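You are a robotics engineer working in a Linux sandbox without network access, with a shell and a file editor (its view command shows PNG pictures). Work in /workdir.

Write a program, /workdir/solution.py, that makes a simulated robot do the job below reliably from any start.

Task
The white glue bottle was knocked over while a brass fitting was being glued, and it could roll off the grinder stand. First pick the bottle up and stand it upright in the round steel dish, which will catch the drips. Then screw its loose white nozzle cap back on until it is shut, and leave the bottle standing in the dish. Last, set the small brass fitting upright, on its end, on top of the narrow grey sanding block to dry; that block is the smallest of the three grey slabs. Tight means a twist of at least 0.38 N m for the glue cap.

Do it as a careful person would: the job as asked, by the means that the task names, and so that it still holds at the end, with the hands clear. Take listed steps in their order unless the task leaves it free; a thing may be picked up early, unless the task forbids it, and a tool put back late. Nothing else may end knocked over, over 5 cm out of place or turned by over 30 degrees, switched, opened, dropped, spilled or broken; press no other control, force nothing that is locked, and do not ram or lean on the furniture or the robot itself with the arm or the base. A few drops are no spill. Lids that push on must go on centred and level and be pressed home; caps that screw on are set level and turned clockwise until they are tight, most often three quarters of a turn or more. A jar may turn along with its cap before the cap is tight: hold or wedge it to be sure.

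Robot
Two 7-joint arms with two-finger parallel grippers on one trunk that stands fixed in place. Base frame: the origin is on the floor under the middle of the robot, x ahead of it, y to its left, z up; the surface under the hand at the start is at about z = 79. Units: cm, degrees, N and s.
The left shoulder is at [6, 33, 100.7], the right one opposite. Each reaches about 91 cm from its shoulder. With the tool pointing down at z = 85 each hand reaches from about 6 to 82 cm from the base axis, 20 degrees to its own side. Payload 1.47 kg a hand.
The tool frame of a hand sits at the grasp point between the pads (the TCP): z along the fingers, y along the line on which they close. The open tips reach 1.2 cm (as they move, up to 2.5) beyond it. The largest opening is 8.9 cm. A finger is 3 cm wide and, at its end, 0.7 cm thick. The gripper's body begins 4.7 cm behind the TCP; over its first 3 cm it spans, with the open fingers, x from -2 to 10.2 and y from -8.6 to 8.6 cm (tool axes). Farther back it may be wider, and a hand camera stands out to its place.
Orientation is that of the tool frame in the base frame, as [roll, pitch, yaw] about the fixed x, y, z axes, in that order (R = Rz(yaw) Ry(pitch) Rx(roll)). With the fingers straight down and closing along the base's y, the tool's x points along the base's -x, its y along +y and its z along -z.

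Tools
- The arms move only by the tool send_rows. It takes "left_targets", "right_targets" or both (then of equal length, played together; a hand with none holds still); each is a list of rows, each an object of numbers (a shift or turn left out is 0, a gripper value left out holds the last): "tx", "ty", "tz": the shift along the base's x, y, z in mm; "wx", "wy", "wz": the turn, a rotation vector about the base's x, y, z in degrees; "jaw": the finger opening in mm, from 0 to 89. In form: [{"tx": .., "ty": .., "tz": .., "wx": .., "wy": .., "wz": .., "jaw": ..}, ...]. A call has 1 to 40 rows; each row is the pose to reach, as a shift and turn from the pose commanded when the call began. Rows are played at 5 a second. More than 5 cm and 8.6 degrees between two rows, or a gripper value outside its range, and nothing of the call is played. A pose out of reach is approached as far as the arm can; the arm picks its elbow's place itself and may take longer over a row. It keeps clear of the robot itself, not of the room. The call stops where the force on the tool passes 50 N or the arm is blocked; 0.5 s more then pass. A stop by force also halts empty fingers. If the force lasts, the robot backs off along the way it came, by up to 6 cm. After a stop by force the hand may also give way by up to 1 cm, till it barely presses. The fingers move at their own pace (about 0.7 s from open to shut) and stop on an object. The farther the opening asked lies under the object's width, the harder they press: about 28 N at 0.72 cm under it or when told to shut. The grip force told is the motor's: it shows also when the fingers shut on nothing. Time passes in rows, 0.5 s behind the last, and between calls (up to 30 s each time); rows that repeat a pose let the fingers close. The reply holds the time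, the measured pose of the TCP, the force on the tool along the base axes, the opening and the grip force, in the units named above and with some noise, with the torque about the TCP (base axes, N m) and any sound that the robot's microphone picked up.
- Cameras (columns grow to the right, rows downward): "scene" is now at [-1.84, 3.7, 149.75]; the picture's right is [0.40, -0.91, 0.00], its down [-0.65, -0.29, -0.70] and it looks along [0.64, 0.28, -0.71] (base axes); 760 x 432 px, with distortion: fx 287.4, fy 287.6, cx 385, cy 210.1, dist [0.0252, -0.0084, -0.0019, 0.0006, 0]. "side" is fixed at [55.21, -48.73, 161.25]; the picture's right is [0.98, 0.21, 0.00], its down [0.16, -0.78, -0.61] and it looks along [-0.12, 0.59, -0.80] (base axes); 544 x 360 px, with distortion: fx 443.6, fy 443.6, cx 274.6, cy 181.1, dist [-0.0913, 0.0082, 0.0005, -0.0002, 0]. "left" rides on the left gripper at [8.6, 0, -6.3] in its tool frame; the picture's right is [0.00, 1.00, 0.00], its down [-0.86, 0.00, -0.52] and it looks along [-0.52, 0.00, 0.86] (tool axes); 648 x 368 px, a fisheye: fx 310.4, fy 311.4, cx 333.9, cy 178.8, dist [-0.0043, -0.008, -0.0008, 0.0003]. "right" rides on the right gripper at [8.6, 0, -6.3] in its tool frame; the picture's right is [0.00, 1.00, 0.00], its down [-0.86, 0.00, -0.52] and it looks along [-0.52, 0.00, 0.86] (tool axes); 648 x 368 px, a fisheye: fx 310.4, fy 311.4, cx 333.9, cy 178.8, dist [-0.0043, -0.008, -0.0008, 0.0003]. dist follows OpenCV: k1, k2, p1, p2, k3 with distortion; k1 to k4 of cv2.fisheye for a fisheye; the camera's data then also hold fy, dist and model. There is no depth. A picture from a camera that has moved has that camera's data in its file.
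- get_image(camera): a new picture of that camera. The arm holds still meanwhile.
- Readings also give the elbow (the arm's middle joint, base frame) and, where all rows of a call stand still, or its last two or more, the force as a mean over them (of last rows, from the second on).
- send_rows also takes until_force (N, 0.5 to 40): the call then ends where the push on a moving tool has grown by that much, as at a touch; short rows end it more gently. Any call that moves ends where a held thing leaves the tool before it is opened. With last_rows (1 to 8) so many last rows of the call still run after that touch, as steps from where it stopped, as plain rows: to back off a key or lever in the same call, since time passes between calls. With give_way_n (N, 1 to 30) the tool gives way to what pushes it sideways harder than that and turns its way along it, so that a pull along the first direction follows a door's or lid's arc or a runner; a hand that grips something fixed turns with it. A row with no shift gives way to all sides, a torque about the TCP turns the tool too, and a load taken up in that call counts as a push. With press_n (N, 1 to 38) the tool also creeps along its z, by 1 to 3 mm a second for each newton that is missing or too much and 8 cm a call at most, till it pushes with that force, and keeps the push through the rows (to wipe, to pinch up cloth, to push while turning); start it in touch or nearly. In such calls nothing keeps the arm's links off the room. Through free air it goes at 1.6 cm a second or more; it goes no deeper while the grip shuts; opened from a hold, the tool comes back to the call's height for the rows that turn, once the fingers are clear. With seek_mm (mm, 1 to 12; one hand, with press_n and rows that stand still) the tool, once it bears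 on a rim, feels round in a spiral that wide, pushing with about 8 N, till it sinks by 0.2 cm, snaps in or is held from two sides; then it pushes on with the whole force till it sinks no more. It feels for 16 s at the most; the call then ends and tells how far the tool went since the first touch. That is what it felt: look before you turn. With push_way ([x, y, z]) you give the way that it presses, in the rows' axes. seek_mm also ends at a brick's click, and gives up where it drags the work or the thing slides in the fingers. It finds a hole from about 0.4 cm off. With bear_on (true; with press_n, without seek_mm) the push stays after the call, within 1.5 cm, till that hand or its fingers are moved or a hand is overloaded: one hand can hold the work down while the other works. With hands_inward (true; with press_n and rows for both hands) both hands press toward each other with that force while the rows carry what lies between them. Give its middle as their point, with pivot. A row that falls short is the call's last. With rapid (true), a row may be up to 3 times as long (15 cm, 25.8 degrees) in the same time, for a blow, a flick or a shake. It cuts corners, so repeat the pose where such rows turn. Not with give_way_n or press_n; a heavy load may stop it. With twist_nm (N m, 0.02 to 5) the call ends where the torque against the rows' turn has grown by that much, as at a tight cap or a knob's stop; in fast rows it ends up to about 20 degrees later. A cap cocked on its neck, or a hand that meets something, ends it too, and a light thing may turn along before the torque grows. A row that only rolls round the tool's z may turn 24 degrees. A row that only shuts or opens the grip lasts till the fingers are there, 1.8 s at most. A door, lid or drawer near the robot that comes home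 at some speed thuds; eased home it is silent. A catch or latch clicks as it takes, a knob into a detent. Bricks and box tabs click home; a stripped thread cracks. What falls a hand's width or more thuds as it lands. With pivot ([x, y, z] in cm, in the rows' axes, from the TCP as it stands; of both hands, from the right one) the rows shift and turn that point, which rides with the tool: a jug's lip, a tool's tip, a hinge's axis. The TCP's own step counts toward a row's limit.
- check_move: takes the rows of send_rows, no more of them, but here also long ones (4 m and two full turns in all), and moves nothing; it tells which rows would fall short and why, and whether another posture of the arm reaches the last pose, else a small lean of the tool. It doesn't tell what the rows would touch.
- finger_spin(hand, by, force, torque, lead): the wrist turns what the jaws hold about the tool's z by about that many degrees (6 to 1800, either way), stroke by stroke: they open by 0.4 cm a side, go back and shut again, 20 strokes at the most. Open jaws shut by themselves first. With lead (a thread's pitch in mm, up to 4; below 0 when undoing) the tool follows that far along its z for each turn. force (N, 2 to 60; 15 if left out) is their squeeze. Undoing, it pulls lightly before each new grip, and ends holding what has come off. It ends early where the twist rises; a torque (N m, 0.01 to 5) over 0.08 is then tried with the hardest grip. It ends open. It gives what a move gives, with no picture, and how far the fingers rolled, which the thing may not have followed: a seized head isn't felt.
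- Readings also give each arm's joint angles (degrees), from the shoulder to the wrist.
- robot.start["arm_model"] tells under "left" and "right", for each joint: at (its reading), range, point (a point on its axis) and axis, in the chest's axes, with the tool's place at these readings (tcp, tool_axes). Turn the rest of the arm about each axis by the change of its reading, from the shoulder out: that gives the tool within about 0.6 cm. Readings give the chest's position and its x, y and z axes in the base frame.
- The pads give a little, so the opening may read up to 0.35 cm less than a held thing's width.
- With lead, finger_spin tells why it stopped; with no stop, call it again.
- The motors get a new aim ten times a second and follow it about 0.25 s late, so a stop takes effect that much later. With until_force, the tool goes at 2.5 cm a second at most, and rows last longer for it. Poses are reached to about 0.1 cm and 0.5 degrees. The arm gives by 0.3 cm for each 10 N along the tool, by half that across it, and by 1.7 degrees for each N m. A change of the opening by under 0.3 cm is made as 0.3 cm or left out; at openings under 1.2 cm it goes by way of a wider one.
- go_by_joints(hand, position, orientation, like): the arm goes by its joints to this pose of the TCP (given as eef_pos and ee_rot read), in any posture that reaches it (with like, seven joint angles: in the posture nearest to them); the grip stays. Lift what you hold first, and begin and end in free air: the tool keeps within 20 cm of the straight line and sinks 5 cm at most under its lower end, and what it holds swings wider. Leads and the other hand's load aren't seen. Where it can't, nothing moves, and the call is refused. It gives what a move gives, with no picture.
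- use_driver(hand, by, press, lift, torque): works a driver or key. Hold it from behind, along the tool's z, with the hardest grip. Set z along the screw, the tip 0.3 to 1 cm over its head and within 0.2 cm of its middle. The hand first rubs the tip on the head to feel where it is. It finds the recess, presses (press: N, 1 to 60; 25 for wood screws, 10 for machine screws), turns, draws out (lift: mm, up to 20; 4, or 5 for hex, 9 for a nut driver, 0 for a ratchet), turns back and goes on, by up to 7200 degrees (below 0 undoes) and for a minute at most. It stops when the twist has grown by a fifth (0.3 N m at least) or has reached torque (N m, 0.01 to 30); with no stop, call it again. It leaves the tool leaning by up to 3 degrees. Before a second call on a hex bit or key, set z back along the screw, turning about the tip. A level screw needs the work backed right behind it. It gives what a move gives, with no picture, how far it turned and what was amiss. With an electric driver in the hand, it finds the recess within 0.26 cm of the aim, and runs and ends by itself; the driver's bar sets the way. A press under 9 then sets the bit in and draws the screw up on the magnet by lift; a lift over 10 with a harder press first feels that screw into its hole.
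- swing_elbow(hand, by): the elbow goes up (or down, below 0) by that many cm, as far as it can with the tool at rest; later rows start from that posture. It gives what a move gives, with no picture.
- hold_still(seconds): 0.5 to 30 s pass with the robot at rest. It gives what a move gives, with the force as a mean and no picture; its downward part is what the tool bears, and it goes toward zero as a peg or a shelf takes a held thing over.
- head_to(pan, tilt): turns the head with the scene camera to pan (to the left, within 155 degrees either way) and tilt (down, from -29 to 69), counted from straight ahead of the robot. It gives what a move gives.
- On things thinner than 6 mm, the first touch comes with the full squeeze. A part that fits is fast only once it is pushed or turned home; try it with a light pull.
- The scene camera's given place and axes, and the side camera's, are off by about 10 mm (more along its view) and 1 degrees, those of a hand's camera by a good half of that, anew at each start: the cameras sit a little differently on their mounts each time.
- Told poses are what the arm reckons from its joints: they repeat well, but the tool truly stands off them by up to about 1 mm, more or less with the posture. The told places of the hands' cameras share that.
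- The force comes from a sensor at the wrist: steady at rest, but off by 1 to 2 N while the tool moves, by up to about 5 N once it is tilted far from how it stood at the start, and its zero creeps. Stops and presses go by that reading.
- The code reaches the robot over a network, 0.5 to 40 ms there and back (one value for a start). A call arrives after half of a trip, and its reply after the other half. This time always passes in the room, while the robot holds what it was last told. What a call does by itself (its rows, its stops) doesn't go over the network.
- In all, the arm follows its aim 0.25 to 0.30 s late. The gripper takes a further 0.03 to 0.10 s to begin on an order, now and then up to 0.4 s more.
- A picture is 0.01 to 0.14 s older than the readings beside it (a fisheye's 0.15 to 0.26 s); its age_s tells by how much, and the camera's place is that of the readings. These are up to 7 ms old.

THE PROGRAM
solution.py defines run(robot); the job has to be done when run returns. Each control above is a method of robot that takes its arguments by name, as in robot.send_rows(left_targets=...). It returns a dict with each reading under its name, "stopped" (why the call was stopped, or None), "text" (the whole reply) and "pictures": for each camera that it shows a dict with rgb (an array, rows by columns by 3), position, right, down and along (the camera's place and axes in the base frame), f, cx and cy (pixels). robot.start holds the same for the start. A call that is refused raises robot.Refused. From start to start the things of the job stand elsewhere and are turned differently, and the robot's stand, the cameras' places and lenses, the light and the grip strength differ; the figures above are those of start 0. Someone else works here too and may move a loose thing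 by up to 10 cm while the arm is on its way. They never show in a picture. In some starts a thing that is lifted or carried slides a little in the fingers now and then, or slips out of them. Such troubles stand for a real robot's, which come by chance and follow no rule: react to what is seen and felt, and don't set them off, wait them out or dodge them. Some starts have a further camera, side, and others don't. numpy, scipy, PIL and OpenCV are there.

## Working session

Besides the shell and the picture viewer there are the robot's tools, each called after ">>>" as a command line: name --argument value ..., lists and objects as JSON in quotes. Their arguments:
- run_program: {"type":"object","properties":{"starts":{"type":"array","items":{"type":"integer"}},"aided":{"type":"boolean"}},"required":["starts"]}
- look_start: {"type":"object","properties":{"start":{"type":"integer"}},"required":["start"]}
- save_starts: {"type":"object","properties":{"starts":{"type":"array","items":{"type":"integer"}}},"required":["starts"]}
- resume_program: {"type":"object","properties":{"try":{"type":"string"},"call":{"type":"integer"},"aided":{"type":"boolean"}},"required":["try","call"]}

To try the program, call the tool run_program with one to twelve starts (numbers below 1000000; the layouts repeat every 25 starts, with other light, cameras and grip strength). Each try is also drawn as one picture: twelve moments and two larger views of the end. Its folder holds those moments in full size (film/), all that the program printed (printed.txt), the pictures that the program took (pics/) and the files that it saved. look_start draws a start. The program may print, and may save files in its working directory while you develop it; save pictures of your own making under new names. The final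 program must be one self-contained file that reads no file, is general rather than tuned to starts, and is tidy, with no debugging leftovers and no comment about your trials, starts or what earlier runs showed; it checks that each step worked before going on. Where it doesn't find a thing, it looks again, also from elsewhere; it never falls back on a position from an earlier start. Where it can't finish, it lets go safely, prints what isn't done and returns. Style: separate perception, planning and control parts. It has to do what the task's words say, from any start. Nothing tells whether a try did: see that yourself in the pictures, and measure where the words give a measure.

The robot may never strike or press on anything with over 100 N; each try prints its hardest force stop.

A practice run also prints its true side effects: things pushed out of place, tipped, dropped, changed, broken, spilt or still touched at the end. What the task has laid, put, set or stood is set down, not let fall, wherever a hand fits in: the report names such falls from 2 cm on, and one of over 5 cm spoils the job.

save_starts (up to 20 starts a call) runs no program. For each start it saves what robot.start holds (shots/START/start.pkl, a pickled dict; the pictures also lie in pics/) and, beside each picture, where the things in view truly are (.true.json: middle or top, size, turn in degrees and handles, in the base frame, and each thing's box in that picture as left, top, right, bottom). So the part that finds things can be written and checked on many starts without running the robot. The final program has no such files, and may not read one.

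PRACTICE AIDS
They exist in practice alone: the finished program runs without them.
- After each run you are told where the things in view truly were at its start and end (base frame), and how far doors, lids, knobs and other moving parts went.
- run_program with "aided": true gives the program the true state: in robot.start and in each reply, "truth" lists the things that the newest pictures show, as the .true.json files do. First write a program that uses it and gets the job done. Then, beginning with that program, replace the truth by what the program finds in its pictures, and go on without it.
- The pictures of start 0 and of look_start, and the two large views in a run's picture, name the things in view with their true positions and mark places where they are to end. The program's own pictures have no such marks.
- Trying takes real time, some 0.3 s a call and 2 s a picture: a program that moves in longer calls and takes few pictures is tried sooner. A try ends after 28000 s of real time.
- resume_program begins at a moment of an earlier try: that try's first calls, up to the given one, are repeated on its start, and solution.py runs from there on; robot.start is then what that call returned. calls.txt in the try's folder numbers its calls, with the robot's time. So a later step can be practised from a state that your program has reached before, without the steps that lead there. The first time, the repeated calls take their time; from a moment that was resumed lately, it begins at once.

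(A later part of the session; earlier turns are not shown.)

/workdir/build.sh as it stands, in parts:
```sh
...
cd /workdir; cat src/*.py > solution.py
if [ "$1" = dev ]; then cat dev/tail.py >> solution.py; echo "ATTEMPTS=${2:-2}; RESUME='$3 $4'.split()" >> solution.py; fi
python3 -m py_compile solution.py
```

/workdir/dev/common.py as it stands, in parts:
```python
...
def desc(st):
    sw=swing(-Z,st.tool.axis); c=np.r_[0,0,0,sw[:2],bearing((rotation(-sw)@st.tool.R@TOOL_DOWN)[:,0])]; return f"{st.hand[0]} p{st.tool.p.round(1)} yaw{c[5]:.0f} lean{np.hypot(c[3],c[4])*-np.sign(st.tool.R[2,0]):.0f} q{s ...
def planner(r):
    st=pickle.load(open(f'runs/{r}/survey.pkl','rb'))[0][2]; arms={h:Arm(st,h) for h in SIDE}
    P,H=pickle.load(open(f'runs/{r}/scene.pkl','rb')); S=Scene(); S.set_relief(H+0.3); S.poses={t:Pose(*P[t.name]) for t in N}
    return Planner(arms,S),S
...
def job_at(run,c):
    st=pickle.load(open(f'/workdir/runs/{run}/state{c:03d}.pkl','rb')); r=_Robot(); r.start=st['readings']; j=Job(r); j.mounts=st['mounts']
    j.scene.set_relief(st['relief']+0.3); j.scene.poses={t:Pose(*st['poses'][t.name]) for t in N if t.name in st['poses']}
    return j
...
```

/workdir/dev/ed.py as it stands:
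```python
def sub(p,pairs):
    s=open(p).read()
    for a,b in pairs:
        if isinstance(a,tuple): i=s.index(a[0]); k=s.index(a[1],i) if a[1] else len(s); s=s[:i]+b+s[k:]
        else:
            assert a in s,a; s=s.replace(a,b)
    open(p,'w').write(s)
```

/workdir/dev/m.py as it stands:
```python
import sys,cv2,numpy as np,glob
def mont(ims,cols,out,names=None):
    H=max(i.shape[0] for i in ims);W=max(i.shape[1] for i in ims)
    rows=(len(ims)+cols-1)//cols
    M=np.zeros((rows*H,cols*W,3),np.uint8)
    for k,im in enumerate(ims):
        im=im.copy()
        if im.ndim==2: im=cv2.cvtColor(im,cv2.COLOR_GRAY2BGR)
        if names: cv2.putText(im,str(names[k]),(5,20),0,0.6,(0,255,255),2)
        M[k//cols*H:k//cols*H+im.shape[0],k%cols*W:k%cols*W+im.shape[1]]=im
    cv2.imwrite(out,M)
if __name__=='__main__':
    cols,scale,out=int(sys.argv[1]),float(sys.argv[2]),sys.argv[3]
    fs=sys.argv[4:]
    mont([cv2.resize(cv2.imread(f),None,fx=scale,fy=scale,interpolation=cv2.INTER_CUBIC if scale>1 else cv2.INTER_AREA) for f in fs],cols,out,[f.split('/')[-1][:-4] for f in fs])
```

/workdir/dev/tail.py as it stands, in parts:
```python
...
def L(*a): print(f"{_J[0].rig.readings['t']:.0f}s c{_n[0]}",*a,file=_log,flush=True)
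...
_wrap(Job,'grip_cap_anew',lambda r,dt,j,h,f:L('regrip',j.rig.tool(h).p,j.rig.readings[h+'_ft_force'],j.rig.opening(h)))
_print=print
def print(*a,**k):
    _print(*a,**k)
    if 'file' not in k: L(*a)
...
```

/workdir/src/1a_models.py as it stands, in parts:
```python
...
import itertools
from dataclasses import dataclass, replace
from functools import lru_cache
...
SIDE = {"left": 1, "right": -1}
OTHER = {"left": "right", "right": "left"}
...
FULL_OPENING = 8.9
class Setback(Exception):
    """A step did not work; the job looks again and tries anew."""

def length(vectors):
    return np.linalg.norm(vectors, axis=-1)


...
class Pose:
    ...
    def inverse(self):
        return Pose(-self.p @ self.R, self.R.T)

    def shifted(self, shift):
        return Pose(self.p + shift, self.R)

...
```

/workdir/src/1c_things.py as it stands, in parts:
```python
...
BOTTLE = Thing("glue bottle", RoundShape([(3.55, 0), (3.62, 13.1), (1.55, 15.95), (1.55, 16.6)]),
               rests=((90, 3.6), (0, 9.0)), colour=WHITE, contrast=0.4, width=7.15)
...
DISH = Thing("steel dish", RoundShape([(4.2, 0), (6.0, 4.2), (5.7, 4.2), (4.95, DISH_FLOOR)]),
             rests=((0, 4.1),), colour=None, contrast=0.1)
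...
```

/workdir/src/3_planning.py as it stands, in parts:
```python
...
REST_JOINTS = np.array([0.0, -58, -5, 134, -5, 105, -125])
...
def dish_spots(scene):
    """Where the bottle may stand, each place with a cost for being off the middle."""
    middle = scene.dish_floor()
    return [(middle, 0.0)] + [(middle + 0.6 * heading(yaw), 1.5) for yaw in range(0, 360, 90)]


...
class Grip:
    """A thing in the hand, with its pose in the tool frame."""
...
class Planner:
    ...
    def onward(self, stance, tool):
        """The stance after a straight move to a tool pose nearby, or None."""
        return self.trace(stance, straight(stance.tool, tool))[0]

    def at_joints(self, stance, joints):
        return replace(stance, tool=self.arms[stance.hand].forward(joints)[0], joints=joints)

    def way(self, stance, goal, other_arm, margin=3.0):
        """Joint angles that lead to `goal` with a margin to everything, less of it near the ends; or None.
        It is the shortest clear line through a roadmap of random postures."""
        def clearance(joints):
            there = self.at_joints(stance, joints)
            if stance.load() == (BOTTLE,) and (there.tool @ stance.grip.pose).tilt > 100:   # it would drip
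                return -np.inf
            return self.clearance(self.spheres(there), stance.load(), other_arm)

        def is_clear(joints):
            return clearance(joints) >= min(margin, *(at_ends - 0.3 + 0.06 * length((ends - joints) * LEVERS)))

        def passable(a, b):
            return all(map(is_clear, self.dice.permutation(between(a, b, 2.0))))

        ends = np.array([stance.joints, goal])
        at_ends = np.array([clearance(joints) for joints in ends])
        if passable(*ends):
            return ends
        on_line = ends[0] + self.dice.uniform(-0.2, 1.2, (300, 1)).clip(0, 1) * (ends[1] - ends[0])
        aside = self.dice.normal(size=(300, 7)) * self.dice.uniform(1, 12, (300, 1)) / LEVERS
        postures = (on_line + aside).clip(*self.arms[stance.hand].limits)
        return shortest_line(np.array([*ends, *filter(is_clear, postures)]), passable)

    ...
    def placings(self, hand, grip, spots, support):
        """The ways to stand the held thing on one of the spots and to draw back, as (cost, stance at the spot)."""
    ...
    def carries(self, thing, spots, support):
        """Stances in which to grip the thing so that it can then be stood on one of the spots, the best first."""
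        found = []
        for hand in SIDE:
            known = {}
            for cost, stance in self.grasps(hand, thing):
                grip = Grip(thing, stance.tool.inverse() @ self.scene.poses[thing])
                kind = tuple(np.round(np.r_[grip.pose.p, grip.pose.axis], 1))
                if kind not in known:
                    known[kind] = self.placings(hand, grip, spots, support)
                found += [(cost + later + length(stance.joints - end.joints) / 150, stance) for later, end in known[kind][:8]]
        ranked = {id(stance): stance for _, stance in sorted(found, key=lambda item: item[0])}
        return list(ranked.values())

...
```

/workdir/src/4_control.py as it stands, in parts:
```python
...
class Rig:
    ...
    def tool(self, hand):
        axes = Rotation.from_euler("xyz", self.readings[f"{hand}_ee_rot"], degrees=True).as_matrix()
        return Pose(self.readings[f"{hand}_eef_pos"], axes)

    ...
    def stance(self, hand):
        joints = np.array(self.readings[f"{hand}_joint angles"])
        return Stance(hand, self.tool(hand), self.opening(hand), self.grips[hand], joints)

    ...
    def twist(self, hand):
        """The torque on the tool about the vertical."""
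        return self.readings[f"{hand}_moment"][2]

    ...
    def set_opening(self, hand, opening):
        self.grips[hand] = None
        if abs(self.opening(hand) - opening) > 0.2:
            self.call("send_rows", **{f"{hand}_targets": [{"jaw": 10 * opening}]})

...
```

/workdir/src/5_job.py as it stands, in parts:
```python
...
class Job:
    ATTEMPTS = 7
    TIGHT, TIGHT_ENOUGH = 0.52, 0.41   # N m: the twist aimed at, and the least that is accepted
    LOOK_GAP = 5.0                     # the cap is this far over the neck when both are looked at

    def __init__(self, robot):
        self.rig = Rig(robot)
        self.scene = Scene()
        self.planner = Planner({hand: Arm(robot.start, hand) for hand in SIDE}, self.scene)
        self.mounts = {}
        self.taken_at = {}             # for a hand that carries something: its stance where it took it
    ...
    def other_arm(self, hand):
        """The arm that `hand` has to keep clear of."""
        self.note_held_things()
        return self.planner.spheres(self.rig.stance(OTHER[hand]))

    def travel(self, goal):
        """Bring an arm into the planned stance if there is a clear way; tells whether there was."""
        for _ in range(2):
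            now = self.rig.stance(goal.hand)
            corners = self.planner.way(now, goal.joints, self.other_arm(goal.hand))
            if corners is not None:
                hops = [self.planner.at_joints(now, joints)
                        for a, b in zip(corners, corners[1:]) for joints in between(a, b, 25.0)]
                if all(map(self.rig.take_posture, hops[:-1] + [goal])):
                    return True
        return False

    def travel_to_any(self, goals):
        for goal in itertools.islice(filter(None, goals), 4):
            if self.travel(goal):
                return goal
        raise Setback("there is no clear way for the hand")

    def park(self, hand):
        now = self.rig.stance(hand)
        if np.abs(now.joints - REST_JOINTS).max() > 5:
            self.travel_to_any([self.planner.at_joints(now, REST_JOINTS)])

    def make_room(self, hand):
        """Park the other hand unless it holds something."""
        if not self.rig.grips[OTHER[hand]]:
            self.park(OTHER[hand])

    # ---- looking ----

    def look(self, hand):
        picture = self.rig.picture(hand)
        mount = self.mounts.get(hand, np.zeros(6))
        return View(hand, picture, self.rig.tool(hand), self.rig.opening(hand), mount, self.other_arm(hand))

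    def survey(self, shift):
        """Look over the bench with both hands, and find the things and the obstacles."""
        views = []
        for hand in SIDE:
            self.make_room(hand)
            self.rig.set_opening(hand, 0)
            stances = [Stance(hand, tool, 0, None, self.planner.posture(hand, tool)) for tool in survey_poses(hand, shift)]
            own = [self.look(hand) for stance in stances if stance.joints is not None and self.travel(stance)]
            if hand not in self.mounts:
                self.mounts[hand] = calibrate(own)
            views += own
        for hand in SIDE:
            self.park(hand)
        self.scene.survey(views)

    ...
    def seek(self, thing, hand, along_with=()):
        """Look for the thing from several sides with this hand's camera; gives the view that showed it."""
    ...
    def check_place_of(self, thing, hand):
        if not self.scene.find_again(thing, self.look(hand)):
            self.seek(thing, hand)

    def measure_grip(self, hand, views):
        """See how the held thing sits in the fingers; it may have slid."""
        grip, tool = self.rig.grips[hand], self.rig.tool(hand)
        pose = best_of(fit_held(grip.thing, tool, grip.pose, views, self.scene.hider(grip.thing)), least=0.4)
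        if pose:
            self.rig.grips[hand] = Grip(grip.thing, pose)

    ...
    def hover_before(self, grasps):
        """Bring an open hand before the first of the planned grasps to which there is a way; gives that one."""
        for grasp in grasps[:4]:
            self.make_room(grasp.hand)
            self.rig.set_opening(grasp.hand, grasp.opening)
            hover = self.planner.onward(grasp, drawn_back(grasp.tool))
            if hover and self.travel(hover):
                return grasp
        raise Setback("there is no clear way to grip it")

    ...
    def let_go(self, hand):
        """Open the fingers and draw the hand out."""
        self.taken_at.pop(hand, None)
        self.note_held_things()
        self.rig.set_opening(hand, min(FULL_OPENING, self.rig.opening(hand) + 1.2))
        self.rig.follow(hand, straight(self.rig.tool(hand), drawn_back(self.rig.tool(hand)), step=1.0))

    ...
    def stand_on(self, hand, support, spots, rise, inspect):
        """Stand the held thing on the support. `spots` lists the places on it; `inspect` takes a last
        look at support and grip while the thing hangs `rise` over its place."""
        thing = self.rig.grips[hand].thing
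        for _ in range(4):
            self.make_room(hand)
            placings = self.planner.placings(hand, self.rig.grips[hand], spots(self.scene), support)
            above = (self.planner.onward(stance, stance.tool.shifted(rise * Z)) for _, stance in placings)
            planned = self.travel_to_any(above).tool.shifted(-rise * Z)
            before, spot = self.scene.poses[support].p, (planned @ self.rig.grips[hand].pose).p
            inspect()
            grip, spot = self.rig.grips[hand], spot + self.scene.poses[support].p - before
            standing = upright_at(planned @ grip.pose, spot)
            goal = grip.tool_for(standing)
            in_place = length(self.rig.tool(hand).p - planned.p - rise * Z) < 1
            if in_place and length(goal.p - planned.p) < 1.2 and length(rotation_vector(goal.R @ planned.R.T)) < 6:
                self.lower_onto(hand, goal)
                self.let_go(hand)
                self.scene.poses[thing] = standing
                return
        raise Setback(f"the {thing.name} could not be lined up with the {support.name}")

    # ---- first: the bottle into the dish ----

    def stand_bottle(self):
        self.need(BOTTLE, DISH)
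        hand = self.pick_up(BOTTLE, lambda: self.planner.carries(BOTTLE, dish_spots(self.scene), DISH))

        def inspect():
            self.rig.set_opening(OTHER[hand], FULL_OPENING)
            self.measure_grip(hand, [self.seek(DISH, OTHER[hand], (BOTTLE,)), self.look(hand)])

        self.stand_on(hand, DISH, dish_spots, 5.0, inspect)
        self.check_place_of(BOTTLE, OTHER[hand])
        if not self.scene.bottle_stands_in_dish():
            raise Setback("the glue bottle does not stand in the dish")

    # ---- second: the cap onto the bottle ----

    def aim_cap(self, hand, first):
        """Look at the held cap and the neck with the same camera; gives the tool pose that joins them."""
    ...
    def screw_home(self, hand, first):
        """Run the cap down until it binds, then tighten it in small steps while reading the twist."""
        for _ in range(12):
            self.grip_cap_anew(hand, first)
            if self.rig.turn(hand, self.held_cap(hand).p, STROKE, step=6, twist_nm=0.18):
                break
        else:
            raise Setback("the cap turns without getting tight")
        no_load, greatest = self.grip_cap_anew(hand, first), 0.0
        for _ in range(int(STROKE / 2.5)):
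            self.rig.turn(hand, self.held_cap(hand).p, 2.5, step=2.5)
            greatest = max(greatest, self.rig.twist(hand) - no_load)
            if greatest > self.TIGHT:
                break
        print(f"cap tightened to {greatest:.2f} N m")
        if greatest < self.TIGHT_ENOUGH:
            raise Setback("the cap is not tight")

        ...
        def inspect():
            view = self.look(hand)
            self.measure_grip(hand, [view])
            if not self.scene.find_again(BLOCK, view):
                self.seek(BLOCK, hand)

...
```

>>> run_program --starts '[19,2,21,5]' --aided true

```text
start 19: the program ran to its end; ended at 449 s after 304 calls; force stops 0; side effects: none; picture: runs/015_start19/film.png
truly, at the start (base frame, cm): wood glue bottle middle [39.3, 5.1, 82.6], turned -90.0 degrees; steel parts dish middle [39.5, -28.7, 81.1], turned 72.0 degrees; brass fitting middle [50.0, 1.0, 80.6], turned -90.0 degrees; grey sanding block middle [73.1, -3.4, 84.0], turned -145.0 degrees; eye shield middle [62.0, -23.4, 106.1], turned to 0.0 degrees (shut 100.0, open 0.0); tool rest middle [53.6, -23.5, 88.0], slid to 0.0 (shut 0.0, open 2.2); tool rest clamp knob middle [52.7, -27.1, 87.1], turned to 180.0 degrees (shut 0.0, open 180.0); fittings box middle [60.2, 11.6, 89.0], turned -57.0 degrees; belt roller middle [37.9, -45.3, 87.9], turned to 0.0 degrees (shut 0.0, open 360.0); grinding wheel middle [64.2, -23.7, 89.7], turned to 0.0 degrees (shut 0.0, open 360.0); glue cap middle [40.0, -15.0, 81.1], turned -90.0 degrees; grinder switch middle [55.7, -34.5, 82.1], turned to -14.0 degrees (shut -14.0, open 14.0); clear fittings pack middle [66.1, 11.1, 86.8], turned -57.0 degrees; concrete paver middle [57.4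, 28.7, 81.5], turned -57.0 degrees; grey lapping stone middle [63.5, 32.7, 85.5], turned -31.0 degrees; wide pine packer middle [73.2, -3.2, 80.5], turned -145.0 degrees
truly, at the end (base frame, cm): wood glue bottle middle [38.4, 5.4, 82.6], turned -92.0 degrees; steel parts dish middle [39.5, -28.7, 81.1], turned 72.0 degrees; brass fitting middle [50.0, 1.0, 80.6], turned -90.0 degrees; grey sanding block middle [73.1, -3.4, 84.0], turned -145.0 degrees; belt roller middle [37.9, -45.3, 87.9], turned to 0.0 degrees (shut 0.0, open 360.0); tool rest clamp knob middle [52.7, -27.1, 87.1], turned to 180.0 degrees (shut 0.0, open 180.0); tool rest middle [53.6, -23.5, 88.0], slid to 0.0 (shut 0.0, open 2.2); rusty steel wedge middle [51.5, 59.0, 90.7], turned -12.0 degrees; glue cap middle [40.0, -15.0, 81.1], turned -90.0 degrees; eye shield middle [62.0, -23.4, 106.1], turned to 0.0 degrees (shut 100.0, open 0.0); grinder switch middle [55.7, -34.5, 82.1], turned to -14.0 degrees (shut -14.0, open 14.0); quench pot middle [42.0, -65.0, 83.5], turned -90.0 degrees
truly, parts that move: eye shield turns from 100 (shut) to 0 (open) degrees: 0 at the start, 0 to 0 on the way, 0 at the end; tool rest slides from 0 (shut) to 22 (open) mm: 0 at the start, 0 to 0 on the way, 0 at the end; tool rest clamp knob turns from 0 (shut) to 180 (open) degrees: 180 at the start, 180 to 180 on the way, 180 at the end; belt roller turns from 0 (shut) to 360 (open) degrees: 0 at the start, 0 to 0 on the way, 0 at the end; grinding wheel turns from 0 (shut) to 360 (open) degrees: 0 at the start, 0 to 0 on the way, 0 at the end; grinder switch turns from -14 (shut) to 14 (open) degrees: -14 at the start, -14 to -14 on the way, -14 at the end
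setback: there is no clear way for the hand
setback: there is no clear way for the hand
setback: there is no clear way for the hand
not done: stand the glue bottle in the dish; screw the cap on; stand the brass fitting on the block

start 2: the program ran to its end; ended at 338 s after 215 calls; force stops 0; side effects: none; picture: runs/015_start2/film.png
truly, at the start (base frame, cm): wood glue bottle middle [44.3, 10.1, 82.6], turned -90.0 degrees; steel parts dish middle [60.3, -6.7, 81.1], turned 90.0 degrees; brass fitting middle [55.0, 6.0, 80.6], turned -90.0 degrees; grey sanding block middle [78.2, 1.6, 84.0], turned -145.0 degrees; concrete paver middle [62.4, 33.7, 81.5], turned -57.0 degrees; fittings box middle [65.2, 16.6, 89.0], turned -57.0 degrees; grey lapping stone middle [68.5, 37.7, 85.5], turned -31.0 degrees; glue cap middle [45.0, -10.0, 81.1], turned -90.0 degrees; eye shield middle [67.0, -18.4, 106.1], turned to 0.0 degrees (shut 100.0, open 0.0); tool rest middle [58.6, -18.5, 88.0], slid to 0.0 (shut 0.0, open 2.2); clear fittings pack middle [71.1, 16.1, 86.8], turned -57.0 degrees; tool rest clamp knob middle [57.7, -22.1, 87.1], turned to 180.0 degrees (shut 0.0, open 180.0); rusty steel wedge middle [56.5, 64.0, 90.7], turned -12.0 degrees; belt roller middle [42.9, -40.3, 87.9], turned to 0.0 degrees (shut 0.0, open 360.0); grinding wheel middle [69.2, -18.7, 89.7], turned to 0.0 degrees (shut 0.0, open 360.0); grinder switch middle [60.7, -29.5, 82.1], turned to -14.0 degrees (shut -14.0, open 14.0)
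truly, at the end (base frame, cm): wood glue bottle middle [60.4, -6.4, 88.7], turned 153.0 degrees; steel parts dish middle [60.3, -6.7, 81.1], turned 90.0 degrees; brass fitting middle [78.3, 1.6, 87.6], turned -101.0 degrees; grey sanding block middle [78.2, 1.6, 84.0], turned -145.0 degrees; belt roller middle [42.9, -40.3, 87.9], turned to 0.0 degrees (shut 0.0, open 360.0); quench pot middle [47.0, -60.0, 83.5], turned -90.0 degrees
truly, parts that move: eye shield turns from 100 (shut) to 0 (open) degrees: 0 at the start, 0 to 0 on the way, 0 at the end; tool rest slides from 0 (shut) to 22 (open) mm: 0 at the start, 0 to 0 on the way, 0 at the end; tool rest clamp knob turns from 0 (shut) to 180 (open) degrees: 180 at the start, 180 to 180 on the way, 180 at the end; belt roller turns from 0 (shut) to 360 (open) degrees: 0 at the start, 0 to 0 on the way, 0 at the end; grinding wheel turns from 0 (shut) to 360 (open) degrees: 0 at the start, 0 to 0 on the way, 0 at the end; grinder switch turns from -14 (shut) to 14 (open) degrees: -14 at the start, -14 to -14 on the way, -14 at the end
done: stand the glue bottle in the dish
cap tightened to 0.56 N m
done: screw the cap on
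done: stand the brass fitting on the block

start 21: the program ran to its end; ended at 363 s after 236 calls; force stops 0; side effects: none; picture: runs/015_start21/film.png
truly, at the start (base frame, cm): wood glue bottle middle [39.3, 10.1, 82.6], turned -90.0 degrees; steel parts dish middle [49.7, -11.9, 81.1], turned 97.0 degrees; brass fitting middle [50.0, 6.0, 80.6], turned -90.0 degrees; grey sanding block middle [73.2, 1.6, 84.0], turned -145.0 degrees; eye shield middle [62.0, -18.4, 106.1], turned to 0.0 degrees (shut 100.0, open 0.0); tool rest middle [53.6, -18.5, 88.0], slid to 0.0 (shut 0.0, open 2.2); tool rest clamp knob middle [52.7, -22.1, 87.1], turned to 180.0 degrees (shut 0.0, open 180.0); belt roller middle [37.9, -40.3, 87.9], turned to 0.0 degrees (shut 0.0, open 360.0); grinding wheel middle [64.2, -18.7, 89.7], turned to 0.0 degrees (shut 0.0, open 360.0); glue cap middle [40.0, -10.0, 81.1], turned -90.0 degrees; grinder switch middle [55.7, -29.5, 82.1], turned to -14.0 degrees (shut -14.0, open 14.0); fittings box middle [60.2, 16.6, 89.0], turned -57.0 degrees; clear fittings pack middle [66.1, 16.1, 86.8], turned -57.0 degrees; concrete paver middle [57.4, 33.7, 81.5], turned -57.0 degrees; orange rag middle [77.4, -10.2, 83.1], its own corners [[68.6, -5.3, 79.5], [67.3, -14.6, 79.2], [88.5, -18.3, 80.3], [87.2, 2.5, 81.0]], 49% lying open; grey lapping stone middle [63.5, 37.7, 85.5], turned -31.0 degrees
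truly, at the end (base frame, cm): wood glue bottle middle [49.0, -11.9, 88.7], turned 129.0 degrees; steel parts dish middle [49.7, -11.9, 81.1], turned 97.0 degrees; brass fitting middle [72.7, 1.3, 87.6], turned -118.0 degrees; grey sanding block middle [73.2, 1.6, 84.0], turned -145.0 degrees; belt roller middle [37.9, -40.3, 87.9], turned to 0.0 degrees (shut 0.0, open 360.0); glue cap middle [49.0, -11.9, 99.2], turned -169.0 degrees; tool rest clamp knob middle [52.7, -22.1, 87.1], turned to 180.0 degrees (shut 0.0, open 180.0); quench pot middle [42.0, -60.0, 83.5], turned -90.0 degrees; tool rest middle [53.6, -18.5, 88.0], slid to 0.0 (shut 0.0, open 2.2); eye shield middle [62.0, -18.4, 106.1], turned to 0.0 degrees (shut 100.0, open 0.0); rusty steel wedge middle [51.5, 64.0, 90.7], turned -12.0 degrees
truly, parts that move: eye shield turns from 100 (shut) to 0 (open) degrees: 0 at the start, 0 to 0 on the way, 0 at the end; tool rest slides from 0 (shut) to 22 (open) mm: 0 at the start, 0 to 0 on the way, 0 at the end; tool rest clamp knob turns from 0 (shut) to 180 (open) degrees: 180 at the start, 180 to 180 on the way, 180 at the end; belt roller turns from 0 (shut) to 360 (open) degrees: 0 at the start, 0 to 0 on the way, 0 at the end; grinding wheel turns from 0 (shut) to 360 (open) degrees: 0 at the start, 0 to 0 on the way, 0 at the end; grinder switch turns from -14 (shut) to 14 (open) degrees: -14 at the start, -14 to -14 on the way, -14 at the end
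done: stand the glue bottle in the dish
cap tightened to 0.52 N m
done: screw the cap on
done: stand the brass fitting on the block

start 5: the program ran to its end; ended at 472 s after 301 calls; force stops 0; side effects: none; picture: runs/015_start5/film.png
truly, at the start (base frame, cm): wood glue bottle middle [39.3, 10.1, 82.6], turned -90.0 degrees; steel parts dish middle [53.3, -8.0, 81.1], turned -95.0 degrees; brass fitting middle [50.0, 6.0, 80.6], turned -90.0 degrees; grey sanding block middle [73.2, 1.6, 84.0], turned -145.0 degrees; fittings box middle [60.2, 16.6, 89.0], turned -57.0 degrees; eye shield middle [62.0, -18.4, 106.1], turned to 0.0 degrees (shut 100.0, open 0.0); tool rest middle [53.6, -18.5, 88.0], slid to 0.0 (shut 0.0, open 2.2); tool rest clamp knob middle [52.7, -22.1, 87.1], turned to 180.0 degrees (shut 0.0, open 180.0); glue cap middle [40.0, -10.0, 81.1], turned -90.0 degrees; concrete paver middle [57.4, 33.7, 81.5], turned -57.0 degrees; clear fittings pack middle [66.1, 16.1, 86.8], turned -57.0 degrees; belt roller middle [37.9, -40.3, 87.9], turned to 0.0 degrees (shut 0.0, open 360.0); grey lapping stone middle [63.5, 37.7, 85.5], turned -31.0 degrees; grinding wheel middle [64.2, -18.7, 89.7], turned to 0.0 degrees (shut 0.0, open 360.0); grinder switch middle [55.7, -29.5, 82.1], turned to -14.0 degrees (shut -14.0, open 14.0); wide pine packer middle [73.2, 1.8, 80.5], turned -145.0 degrees
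truly, at the end (base frame, cm): wood glue bottle middle [53.9, -7.9, 88.7], turned 142.0 degrees; steel parts dish middle [53.3, -8.0, 81.1], turned -95.0 degrees; brass fitting middle [73.2, 1.5, 87.6], turned -50.0 degrees; grey sanding block middle [73.2, 1.6, 84.0], turned -145.0 degrees; belt roller middle [37.9, -40.3, 87.9], turned to 0.0 degrees (shut 0.0, open 360.0); tool rest clamp knob middle [52.7, -22.1, 87.1], turned to 180.0 degrees (shut 0.0, open 180.0); quench pot middle [42.0, -60.0, 83.5], turned -90.0 degrees; tool rest middle [53.6, -18.5, 88.0], slid to 0.0 (shut 0.0, open 2.2); eye shield middle [62.0, -18.4, 106.1], turned to 0.0 degrees (shut 100.0, open 0.0); rusty steel wedge middle [51.5, 64.0, 90.7], turned -12.0 degrees; glue cap middle [53.9, -7.9, 99.2], turned 24.0 degrees
truly, parts that move: eye shield turns from 100 (shut) to 0 (open) degrees: 0 at the start, 0 to 0 on the way, 0 at the end; tool rest slides from 0 (shut) to 22 (open) mm: 0 at the start, 0 to 0 on the way, 0 at the end; tool rest clamp knob turns from 0 (shut) to 180 (open) degrees: 180 at the start, 180 to 180 on the way, 180 at the end; belt roller turns from 0 (shut) to 360 (open) degrees: 0 at the start, 0 to 0 on the way, 0 at the end; grinding wheel turns from 0 (shut) to 360 (open) degrees: 0 at the start, 0 to 0 on the way, 0 at the end; grinder switch turns from -14 (shut) to 14 (open) degrees: -14 at the start, -14 to -14 on the way, -14 at the end
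done: stand the glue bottle in the dish
setback: there is no clear way for the hand
cap tightened to 0.56 N m
done: screw the cap on
done: stand the brass fitting on the block
```

```bash
cd /workdir; cat > dev/logs.sh <<'EOF'
#!/bin/sh
# logs.sh N [full]: brief logs of the last N runs
cd /workdir; for d in $(ls -d runs/*/ | sort | tail -$1); do echo "== $d"
if [ "$2" = full ]; then cut -c1-170 $d/log.txt; else grep -E 'setback|False|while|refused|tighten|aim|holds|grip |not done|end,|Error|survey' $d/log.txt | grep -v regrip | sed -E 's/ true \[[^]]*\]//' | cut -c1-150; fi; done
EOF
chmod +x dev/logs.sh; dev/logs.sh 4
```

```text
== runs/015_start19/
88s c78 survey 141s lock [72.8 -3.5 83.8] 0 ttle [39.4  5.1 82.7] 90 dish [ 39.5 -28.6  81.1] 0  cap [ 40.  -15.   81.1] 0 ting [50.1  1.  80.6] 0
144s c95 setback: there is no clear way for the hand
233s c178 survey 61s lock [72.8 -3.5 83.8] 0 ttle [39.3  5.1 82.6] 90 dish [ 39.5 -28.6  81.2] 0  cap [ 40.  -15.   81.1] 0 ting [50.1  0.9 80.6] 0
289s c195 setback: there is no clear way for the hand
375s c277 survey 48s lock [72.7 -3.5 83.8] 0 ttle [38.9  5.3 82.6] 90 dish [ 39.5 -28.6  81.1] 0  cap [ 40.  -15.   81.1] 0 ting [50.1  1.  80.6] 0
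431s c293 setback: there is no clear way for the hand
449s c304 not done: stand the glue bottle in the dish; screw the cap on; stand the brass fitting on the block
449s c304 end, real 792
== runs/015_start2/
90s c78 survey 136s lock [77.7  1.5 83.8] 0 ttle [44.5 10.  82.7] 90 dish [60.4 -6.7 81.1] 0  cap [ 45.  -10.   81.1] 0 ting [55.1  5.9 80.6] 0
156s c103 grip glue bottle [0.8, 0.79, 0.79] [8.56 0.16 3.03] [-0.97 -0.   -0.25] 7.1 27.8 err [-0.02  0.21  0.08] tilt 0.7/0
220s c143 grip glue cap [0.74, 0.71, 0.7] [-0.02  0.15  2.81] [-0. -0. -1.] 3.59 27.5 err [ 0.14  0.03 -0.03] tilt 0.2/0
220s c143 aim [0.65] [60.51 -6.42 97.06] [60.4, -6.4, 88.7]
236s c150 holds True 0.09 [-1.57, -1.94, -5.42]
270s c173 cap tightened to 0.56 N m
309s c196 the robot refused go_by_joints: it found no way there; nothing moved
316s c202 grip brass fitting [0.63, 0.61, 0.61] [-0.65  0.06  3.22] [ 0.41  0.02 -0.91] 2.77 28.0 err [-0.02 -0.06 -0.04] tilt 1.3/3
338s c214 end, real 550
== runs/015_start21/
87s c77 survey 128s lock [72.8  1.4 83.8] 0 ttle [39.4 10.1 82.6] 90 dish [ 49.8 -11.9  81.1] 0  cap [ 40.1 -10.1  81.1] 0 ting [50.   5.9 80.6] 0
154s c101 grip glue bottle [0.79, 0.78, 0.78] [8.13 0.11 3.73] [-0.93 -0.   -0.36] 7.12 24.1 err [0.06 0.18 0.43] tilt 0.5/0
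228s c143 grip glue cap [0.72, 0.71, 0.68] [-0.07  0.15  2.74] [-0.   -0.01 -1.  ] 3.55 22.8 err [ 0.11 -0.04  0.05] tilt 0.8/0
228s c143 aim [0.59] [ 49.12 -11.94  97.08] [48.9, -11.9, 88.7]
243s c150 holds True -0.55 [-1.16, -2.34, -6.28]
295s c195 cap tightened to 0.52 N m
341s c224 grip brass fitting [0.7, 0.69, 0.68] [ 0.81 -0.04  3.28] [-0.49 -0.01 -0.87] 2.45 23.5 err [ 0.32  0.1  -0.2 ] tilt 4.9/1
363s c236 end, real 581
== runs/015_start5/
85s c77 survey 135s lock [72.7  1.7 83.8] 0 ttle [39.4 10.2 82.6] 90 dish [53.3 -7.8 81.1] 0  cap [40.  -9.9 81.1] 0 ting [50.   6.1 80.6] 0
150s c102 grip glue bottle [0.66, 0.66, 0.65] [8.02 0.02 4.06] [-0.93 -0.   -0.36] 7.13 28.1 err [ 0.1  -0.04  0.24] tilt 0.1/0
167s c109 travel right [ 22.3 -36.8 111.5] yaw-59 lean-1 3s False [ 42  31  24 102 -70  98 -42] off 89
167s c109 setback: there is no clear way for the hand
256s c189 survey 63s lock [72.8  1.7 83.8] 0 ttle [53.9 -7.8 88.8] 0 dish [53.3 -7.9 81.1] 0  cap [40.  -9.9 81.1] 0 ting [50.1  6.1 80.6] 0
328s c219 grip glue cap [0.78, 0.77, 0.76] [-0.06  0.14  2.73] [-0.02 -0.01 -1.  ] 3.57 27.9 err [0.05 0.18 0.03] tilt 1.1/1
328s c219 aim [0.66] [54.06 -7.7  97.16] [53.9, -7.9, 88.7]
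344s c226 holds True 0.02 [0.09, -1.7, -6.28]
375s c246 cap tightened to 0.56 N m
411s c268 still brass fitting False [0.11] err [ 6.44 -0.11  0.  ] tilt 0.0/0
415s c271 find brass fitting left False [0.35, 0.31, 0.13] err [ 6.44 -0.11  0.  ] tilt 0.0/0
450s c289 grip brass fitting [0.63, 0.63, 0.63] [-0.4   0.1   3.11] [ 0.26  0.01 -0.97] 2.75 28.1 err [-0.09  0.07  0.01] tilt 0.5/0
472s c301 end, real 743
```

```bash
cd /workdir; head -8 runs/015_start19/log.txt | cut -c1-200; sed -n '/aim/,/tighten/p' runs/015_start21/log.txt | cut -c1-150; cat > /tmp/t9.py <<'EOF'
exec(open('/workdir/dev/common.py').read())
j=job_at('015_start19',78); pl,S=j.planner,j.scene
for g in pl.carries(BOTTLE,dish_spots(S),DISH)[:3]:
    grip=Grip(BOTTLE,g.tool.inverse()@S.poses[BOTTLE]); P=pl.placings(g.hand,grip,dish_spots(S),DISH); print(desc(g),len(P))
    for c,e in P[:4]: o=pl.onward(e,e.tool.shifted(5*Z)); print('   ',round(c,1),desc(e),o and o.joints.round())
EOF
python3 /tmp/t9.py
```

```text
88s c78 survey 141s lock [72.8 -3.5 83.8] 0 ttle [39.4  5.1 82.7] 90 dish [ 39.5 -28.6  81.1] 0  cap [ 40.  -15.   81.1] 0 ting [50.1  1.  80.6] 0
88s c78 STEP stand_bottle
124s c82 travel right [40.1  5.1 92.3] yaw-0 lean-21 5s True [  30   23   14   94    9   79 -139] off 2
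125s c84 find glue bottle right True [0.81] err [0.23 0.12 0.08] tilt 90.0/90 true [39.3, 5.1, 82.6]
132s c88 still glue bottle True [0.86] err [0.23 0.12 0.08] tilt 90.0/90 true [39.3, 5.1, 82.6]
143s c94 travel right [ 39.8 -28.   94.5] yaw-120 lean69 10s True [ 26  24   5 105 -31 114 -23] off 0
144s c95 setback: there is no clear way for the hand
149s c98 travel right [40.3  5.2 87.4] yaw-0 lean-21 6s True [  30   27   14   97    8   73 -140] off 0
228s c143 aim [0.59] [ 49.12 -11.94  97.08] [48.9, -11.9, 88.7]
236s c146 stop stopped in ro the force on the tool change [('right', [49.01, -11.92, 100.17], [-0.4, -0.7, 0.3])]
243s c150 holds True -0.55 [-1.16, -2.34, -6.28]
248s c153 regrip [ 49.11 -12.02 100.16] [-0.9, -0.6, 0.0] 3.6
256s c157 regrip [ 49.02 -12.02 100.07] [-0.7, -0.7, -0.4] 3.6
265s c161 regrip [ 49.   -12.04 100.1 ] [0.8, 0.2, -0.3] 3.6
266s c162 stop stopped in ro the torque grew by the amoun [('right', [48.96, -12.03, 100.08], [0.0, 0.3, -0.5])]
270s c165 regrip [ 48.99 -11.97  99.97] [0.0, 0.1, -0.5] 3.55
295s c195 cap tightened to 0.52 N m
r p[40.1  5.1 83.3] yaw-0 lean-21 q[  33   29   11  101   10   67 -142] 41
    1.8 r p[ 39.8 -28.   89.4] yaw-120 lean69 q[ 26  28   5 107 -31 110 -20] [ 26.  24.   5. 105. -31. 115. -23.]
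    1.9 r p[ 39.2 -28.   89.4] yaw-60 lean69 q[ 16  -2  31 151 -64  80 -31] [ 17. -11.  30. 151. -60.  80. -39.]
    2.0 r p[ 39.1 -28.1  89.4] yaw-48 lean69 q[  7 -13  40 160 -71  67 -34] [ 10. -25.  37. 161. -64.  64. -45.]
    2.3 r p[ 39.  -28.2  89.4] yaw-36 lean69 q[ -6 -31  51 170 -76  45 -37] [  2. -42.  41. 171. -67.  43. -52.]
r p[40.   5.1 83.3] yaw-0 lean-15 q[  33   25   12  106    6   60 -139] 34
    2.3 r p[ 39.2 -28.   89.3] yaw-60 lean75 q[ 17   4  33 149 -67  87 -25] [ 17.  -6.  33. 150. -64.  86. -34.]
    2.5 r p[ 39.  -28.1  89.3] yaw-48 lean75 q[  6  -6  44 159 -74  76 -27] [  8. -20.  41. 160. -68.  71. -38.]
    2.8 r p[ 39.  -28.2  89.3] yaw-36 lean75 q[ -9 -26  59 169 -79  53 -29] [ -0. -39.  48. 170. -72.  49. -43.]
    3.4 r p[ 39.2 -27.4  89.3] yaw-60 lean75 q[ 18   5  33 148 -67  88 -25] [ 18.  -5.  33. 149. -63.  87. -34.]
r p[40.9  5.1 83.3] yaw-0 lean-21 q[  32   30   11   99    9   68 -142] 48
    1.7 r p[ 39.8 -28.   90.2] yaw-120 lean69 q[ 26  27   5 107 -31 110 -21] [ 26.  23.   5. 105. -31. 115. -24.]
    1.7 r p[ 39.2 -28.   90.2] yaw-60 lean69 q[ 17  -4  31 151 -63  80 -32] [ 17. -13.  30. 151. -60.  80. -41.]
    1.9 r p[ 39.1 -28.1  90.2] yaw-48 lean69 q[  7 -16  39 161 -69  66 -36] [ 11. -26.  36. 161. -63.  64. -47.]
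    2.2 r p[ 39.  -28.2  90.2] yaw-36 lean69 q[ -4 -34  49 170 -74  44 -40] [  3. -43.  39. 171. -66.  44. -55.]
```

```bash
cd /workdir; python3 - <<'EOF'
exec(open('dev/ed.py').read())
sub('src/1a_models.py',[("def length(vectors):",'''class NoWay(Setback):
    """There is no clear way for an arm to where it should go."""


def length(vectors):''')])
sub('src/3_planning.py',[("def way(self, stance, goal, other_arm, margin=3.0):","def way(self, stance, goal, other_arm, margin):")])
sub('src/5_job.py',[
("        for _ in range(2):\n            now = self.rig.stance(goal.hand)","        for margin in (3.0, 2.3, 1.6):\n            now = self.rig.stance(goal.hand)"),
("self.other_arm(goal.hand))\n","self.other_arm(goal.hand), margin)\n"),
('raise Setback("there is no clear way for the hand")','raise NoWay("there is no clear way for the hand")'),
('raise Setback("there is no clear way to grip it")','raise NoWay("there is no clear way to a grip")'),
(("    def park(self","    # ---- looking"),'''    def parks(self, hand):
        now = self.rig.stance(hand)
        return np.abs(now.joints - REST_JOINTS).max() < 10 or self.travel(self.planner.at_joints(now, REST_JOINTS))

    def make_room(self, hand):
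        """Park the other hand unless it holds something; this one may have to get out of its way first."""
        other = OTHER[hand]
        if not (self.rig.grips[other] or self.parks(other) or self.parks(hand) and self.parks(other)):
            raise NoWay(f"there is no clear way back for the {other} hand")

'''),
('''        for hand in SIDE:
            self.park(hand)
        self.scene.survey(views)''','''        self.scene.survey(views)'''),
(("        def inspect():\n            self.rig.set_opening(OTHER","        if not self.scene.bottle_stands"),'''        def inspect():
            self.rig.set_opening(OTHER[hand], FULL_OPENING)
            views = []
            with suppress(NoWay):
                views.append(self.seek(DISH, OTHER[hand], along_with=(BOTTLE,)))
            self.measure_grip(hand, views + [self.look(hand)])

        self.stand_on(hand, DISH, dish_spots, 5.0, inspect)
        self.make_room(hand)
        self.seek(BOTTLE, hand, along_with=(DISH,))
        self.check_place_of(DISH, hand)
'''),
('''            greatest = max(greatest, self.rig.twist(hand) - no_load)
            if greatest > self.TIGHT:
''','''            twist = self.rig.twist(hand) - no_load
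            greatest = max(greatest, twist)
            if twist > self.TIGHT or greatest > max(self.TIGHT_ENOUGH, twist) + 0.05:   # or the fingers slip
'''),
("TIGHT, TIGHT_ENOUGH = 0.52, 0.41","TIGHT, TIGHT_ENOUGH = 0.50, 0.41"),
('''                    self.let_go(hand)
                self.park(hand)
            except Setback as setback:
                print(f"while drawing back: {setback}")
''','''                    self.let_go(hand)
                self.parks(hand)
            except Setback as setback:
                print(f"while drawing back: {setback}")
        with suppress(Setback):
            for hand in SIDE:
                self.parks(hand)
'''),
])
sub('src/1a_models.py',[("from dataclasses","from contextlib import suppress\nfrom dataclasses")])
sub('dev/tail.py',[("_print=print","_tw=[]\n_wrap(Rig,'twist',lambda r,dt,rig,h:_tw.append(r))\n_wrap(Job,'screw_home',lambda r,dt,*a:L('twists',np.array(_tw[-14:])))\n_print=print")])
EOF
./build.sh dev 3
```

```text
(no output)
```

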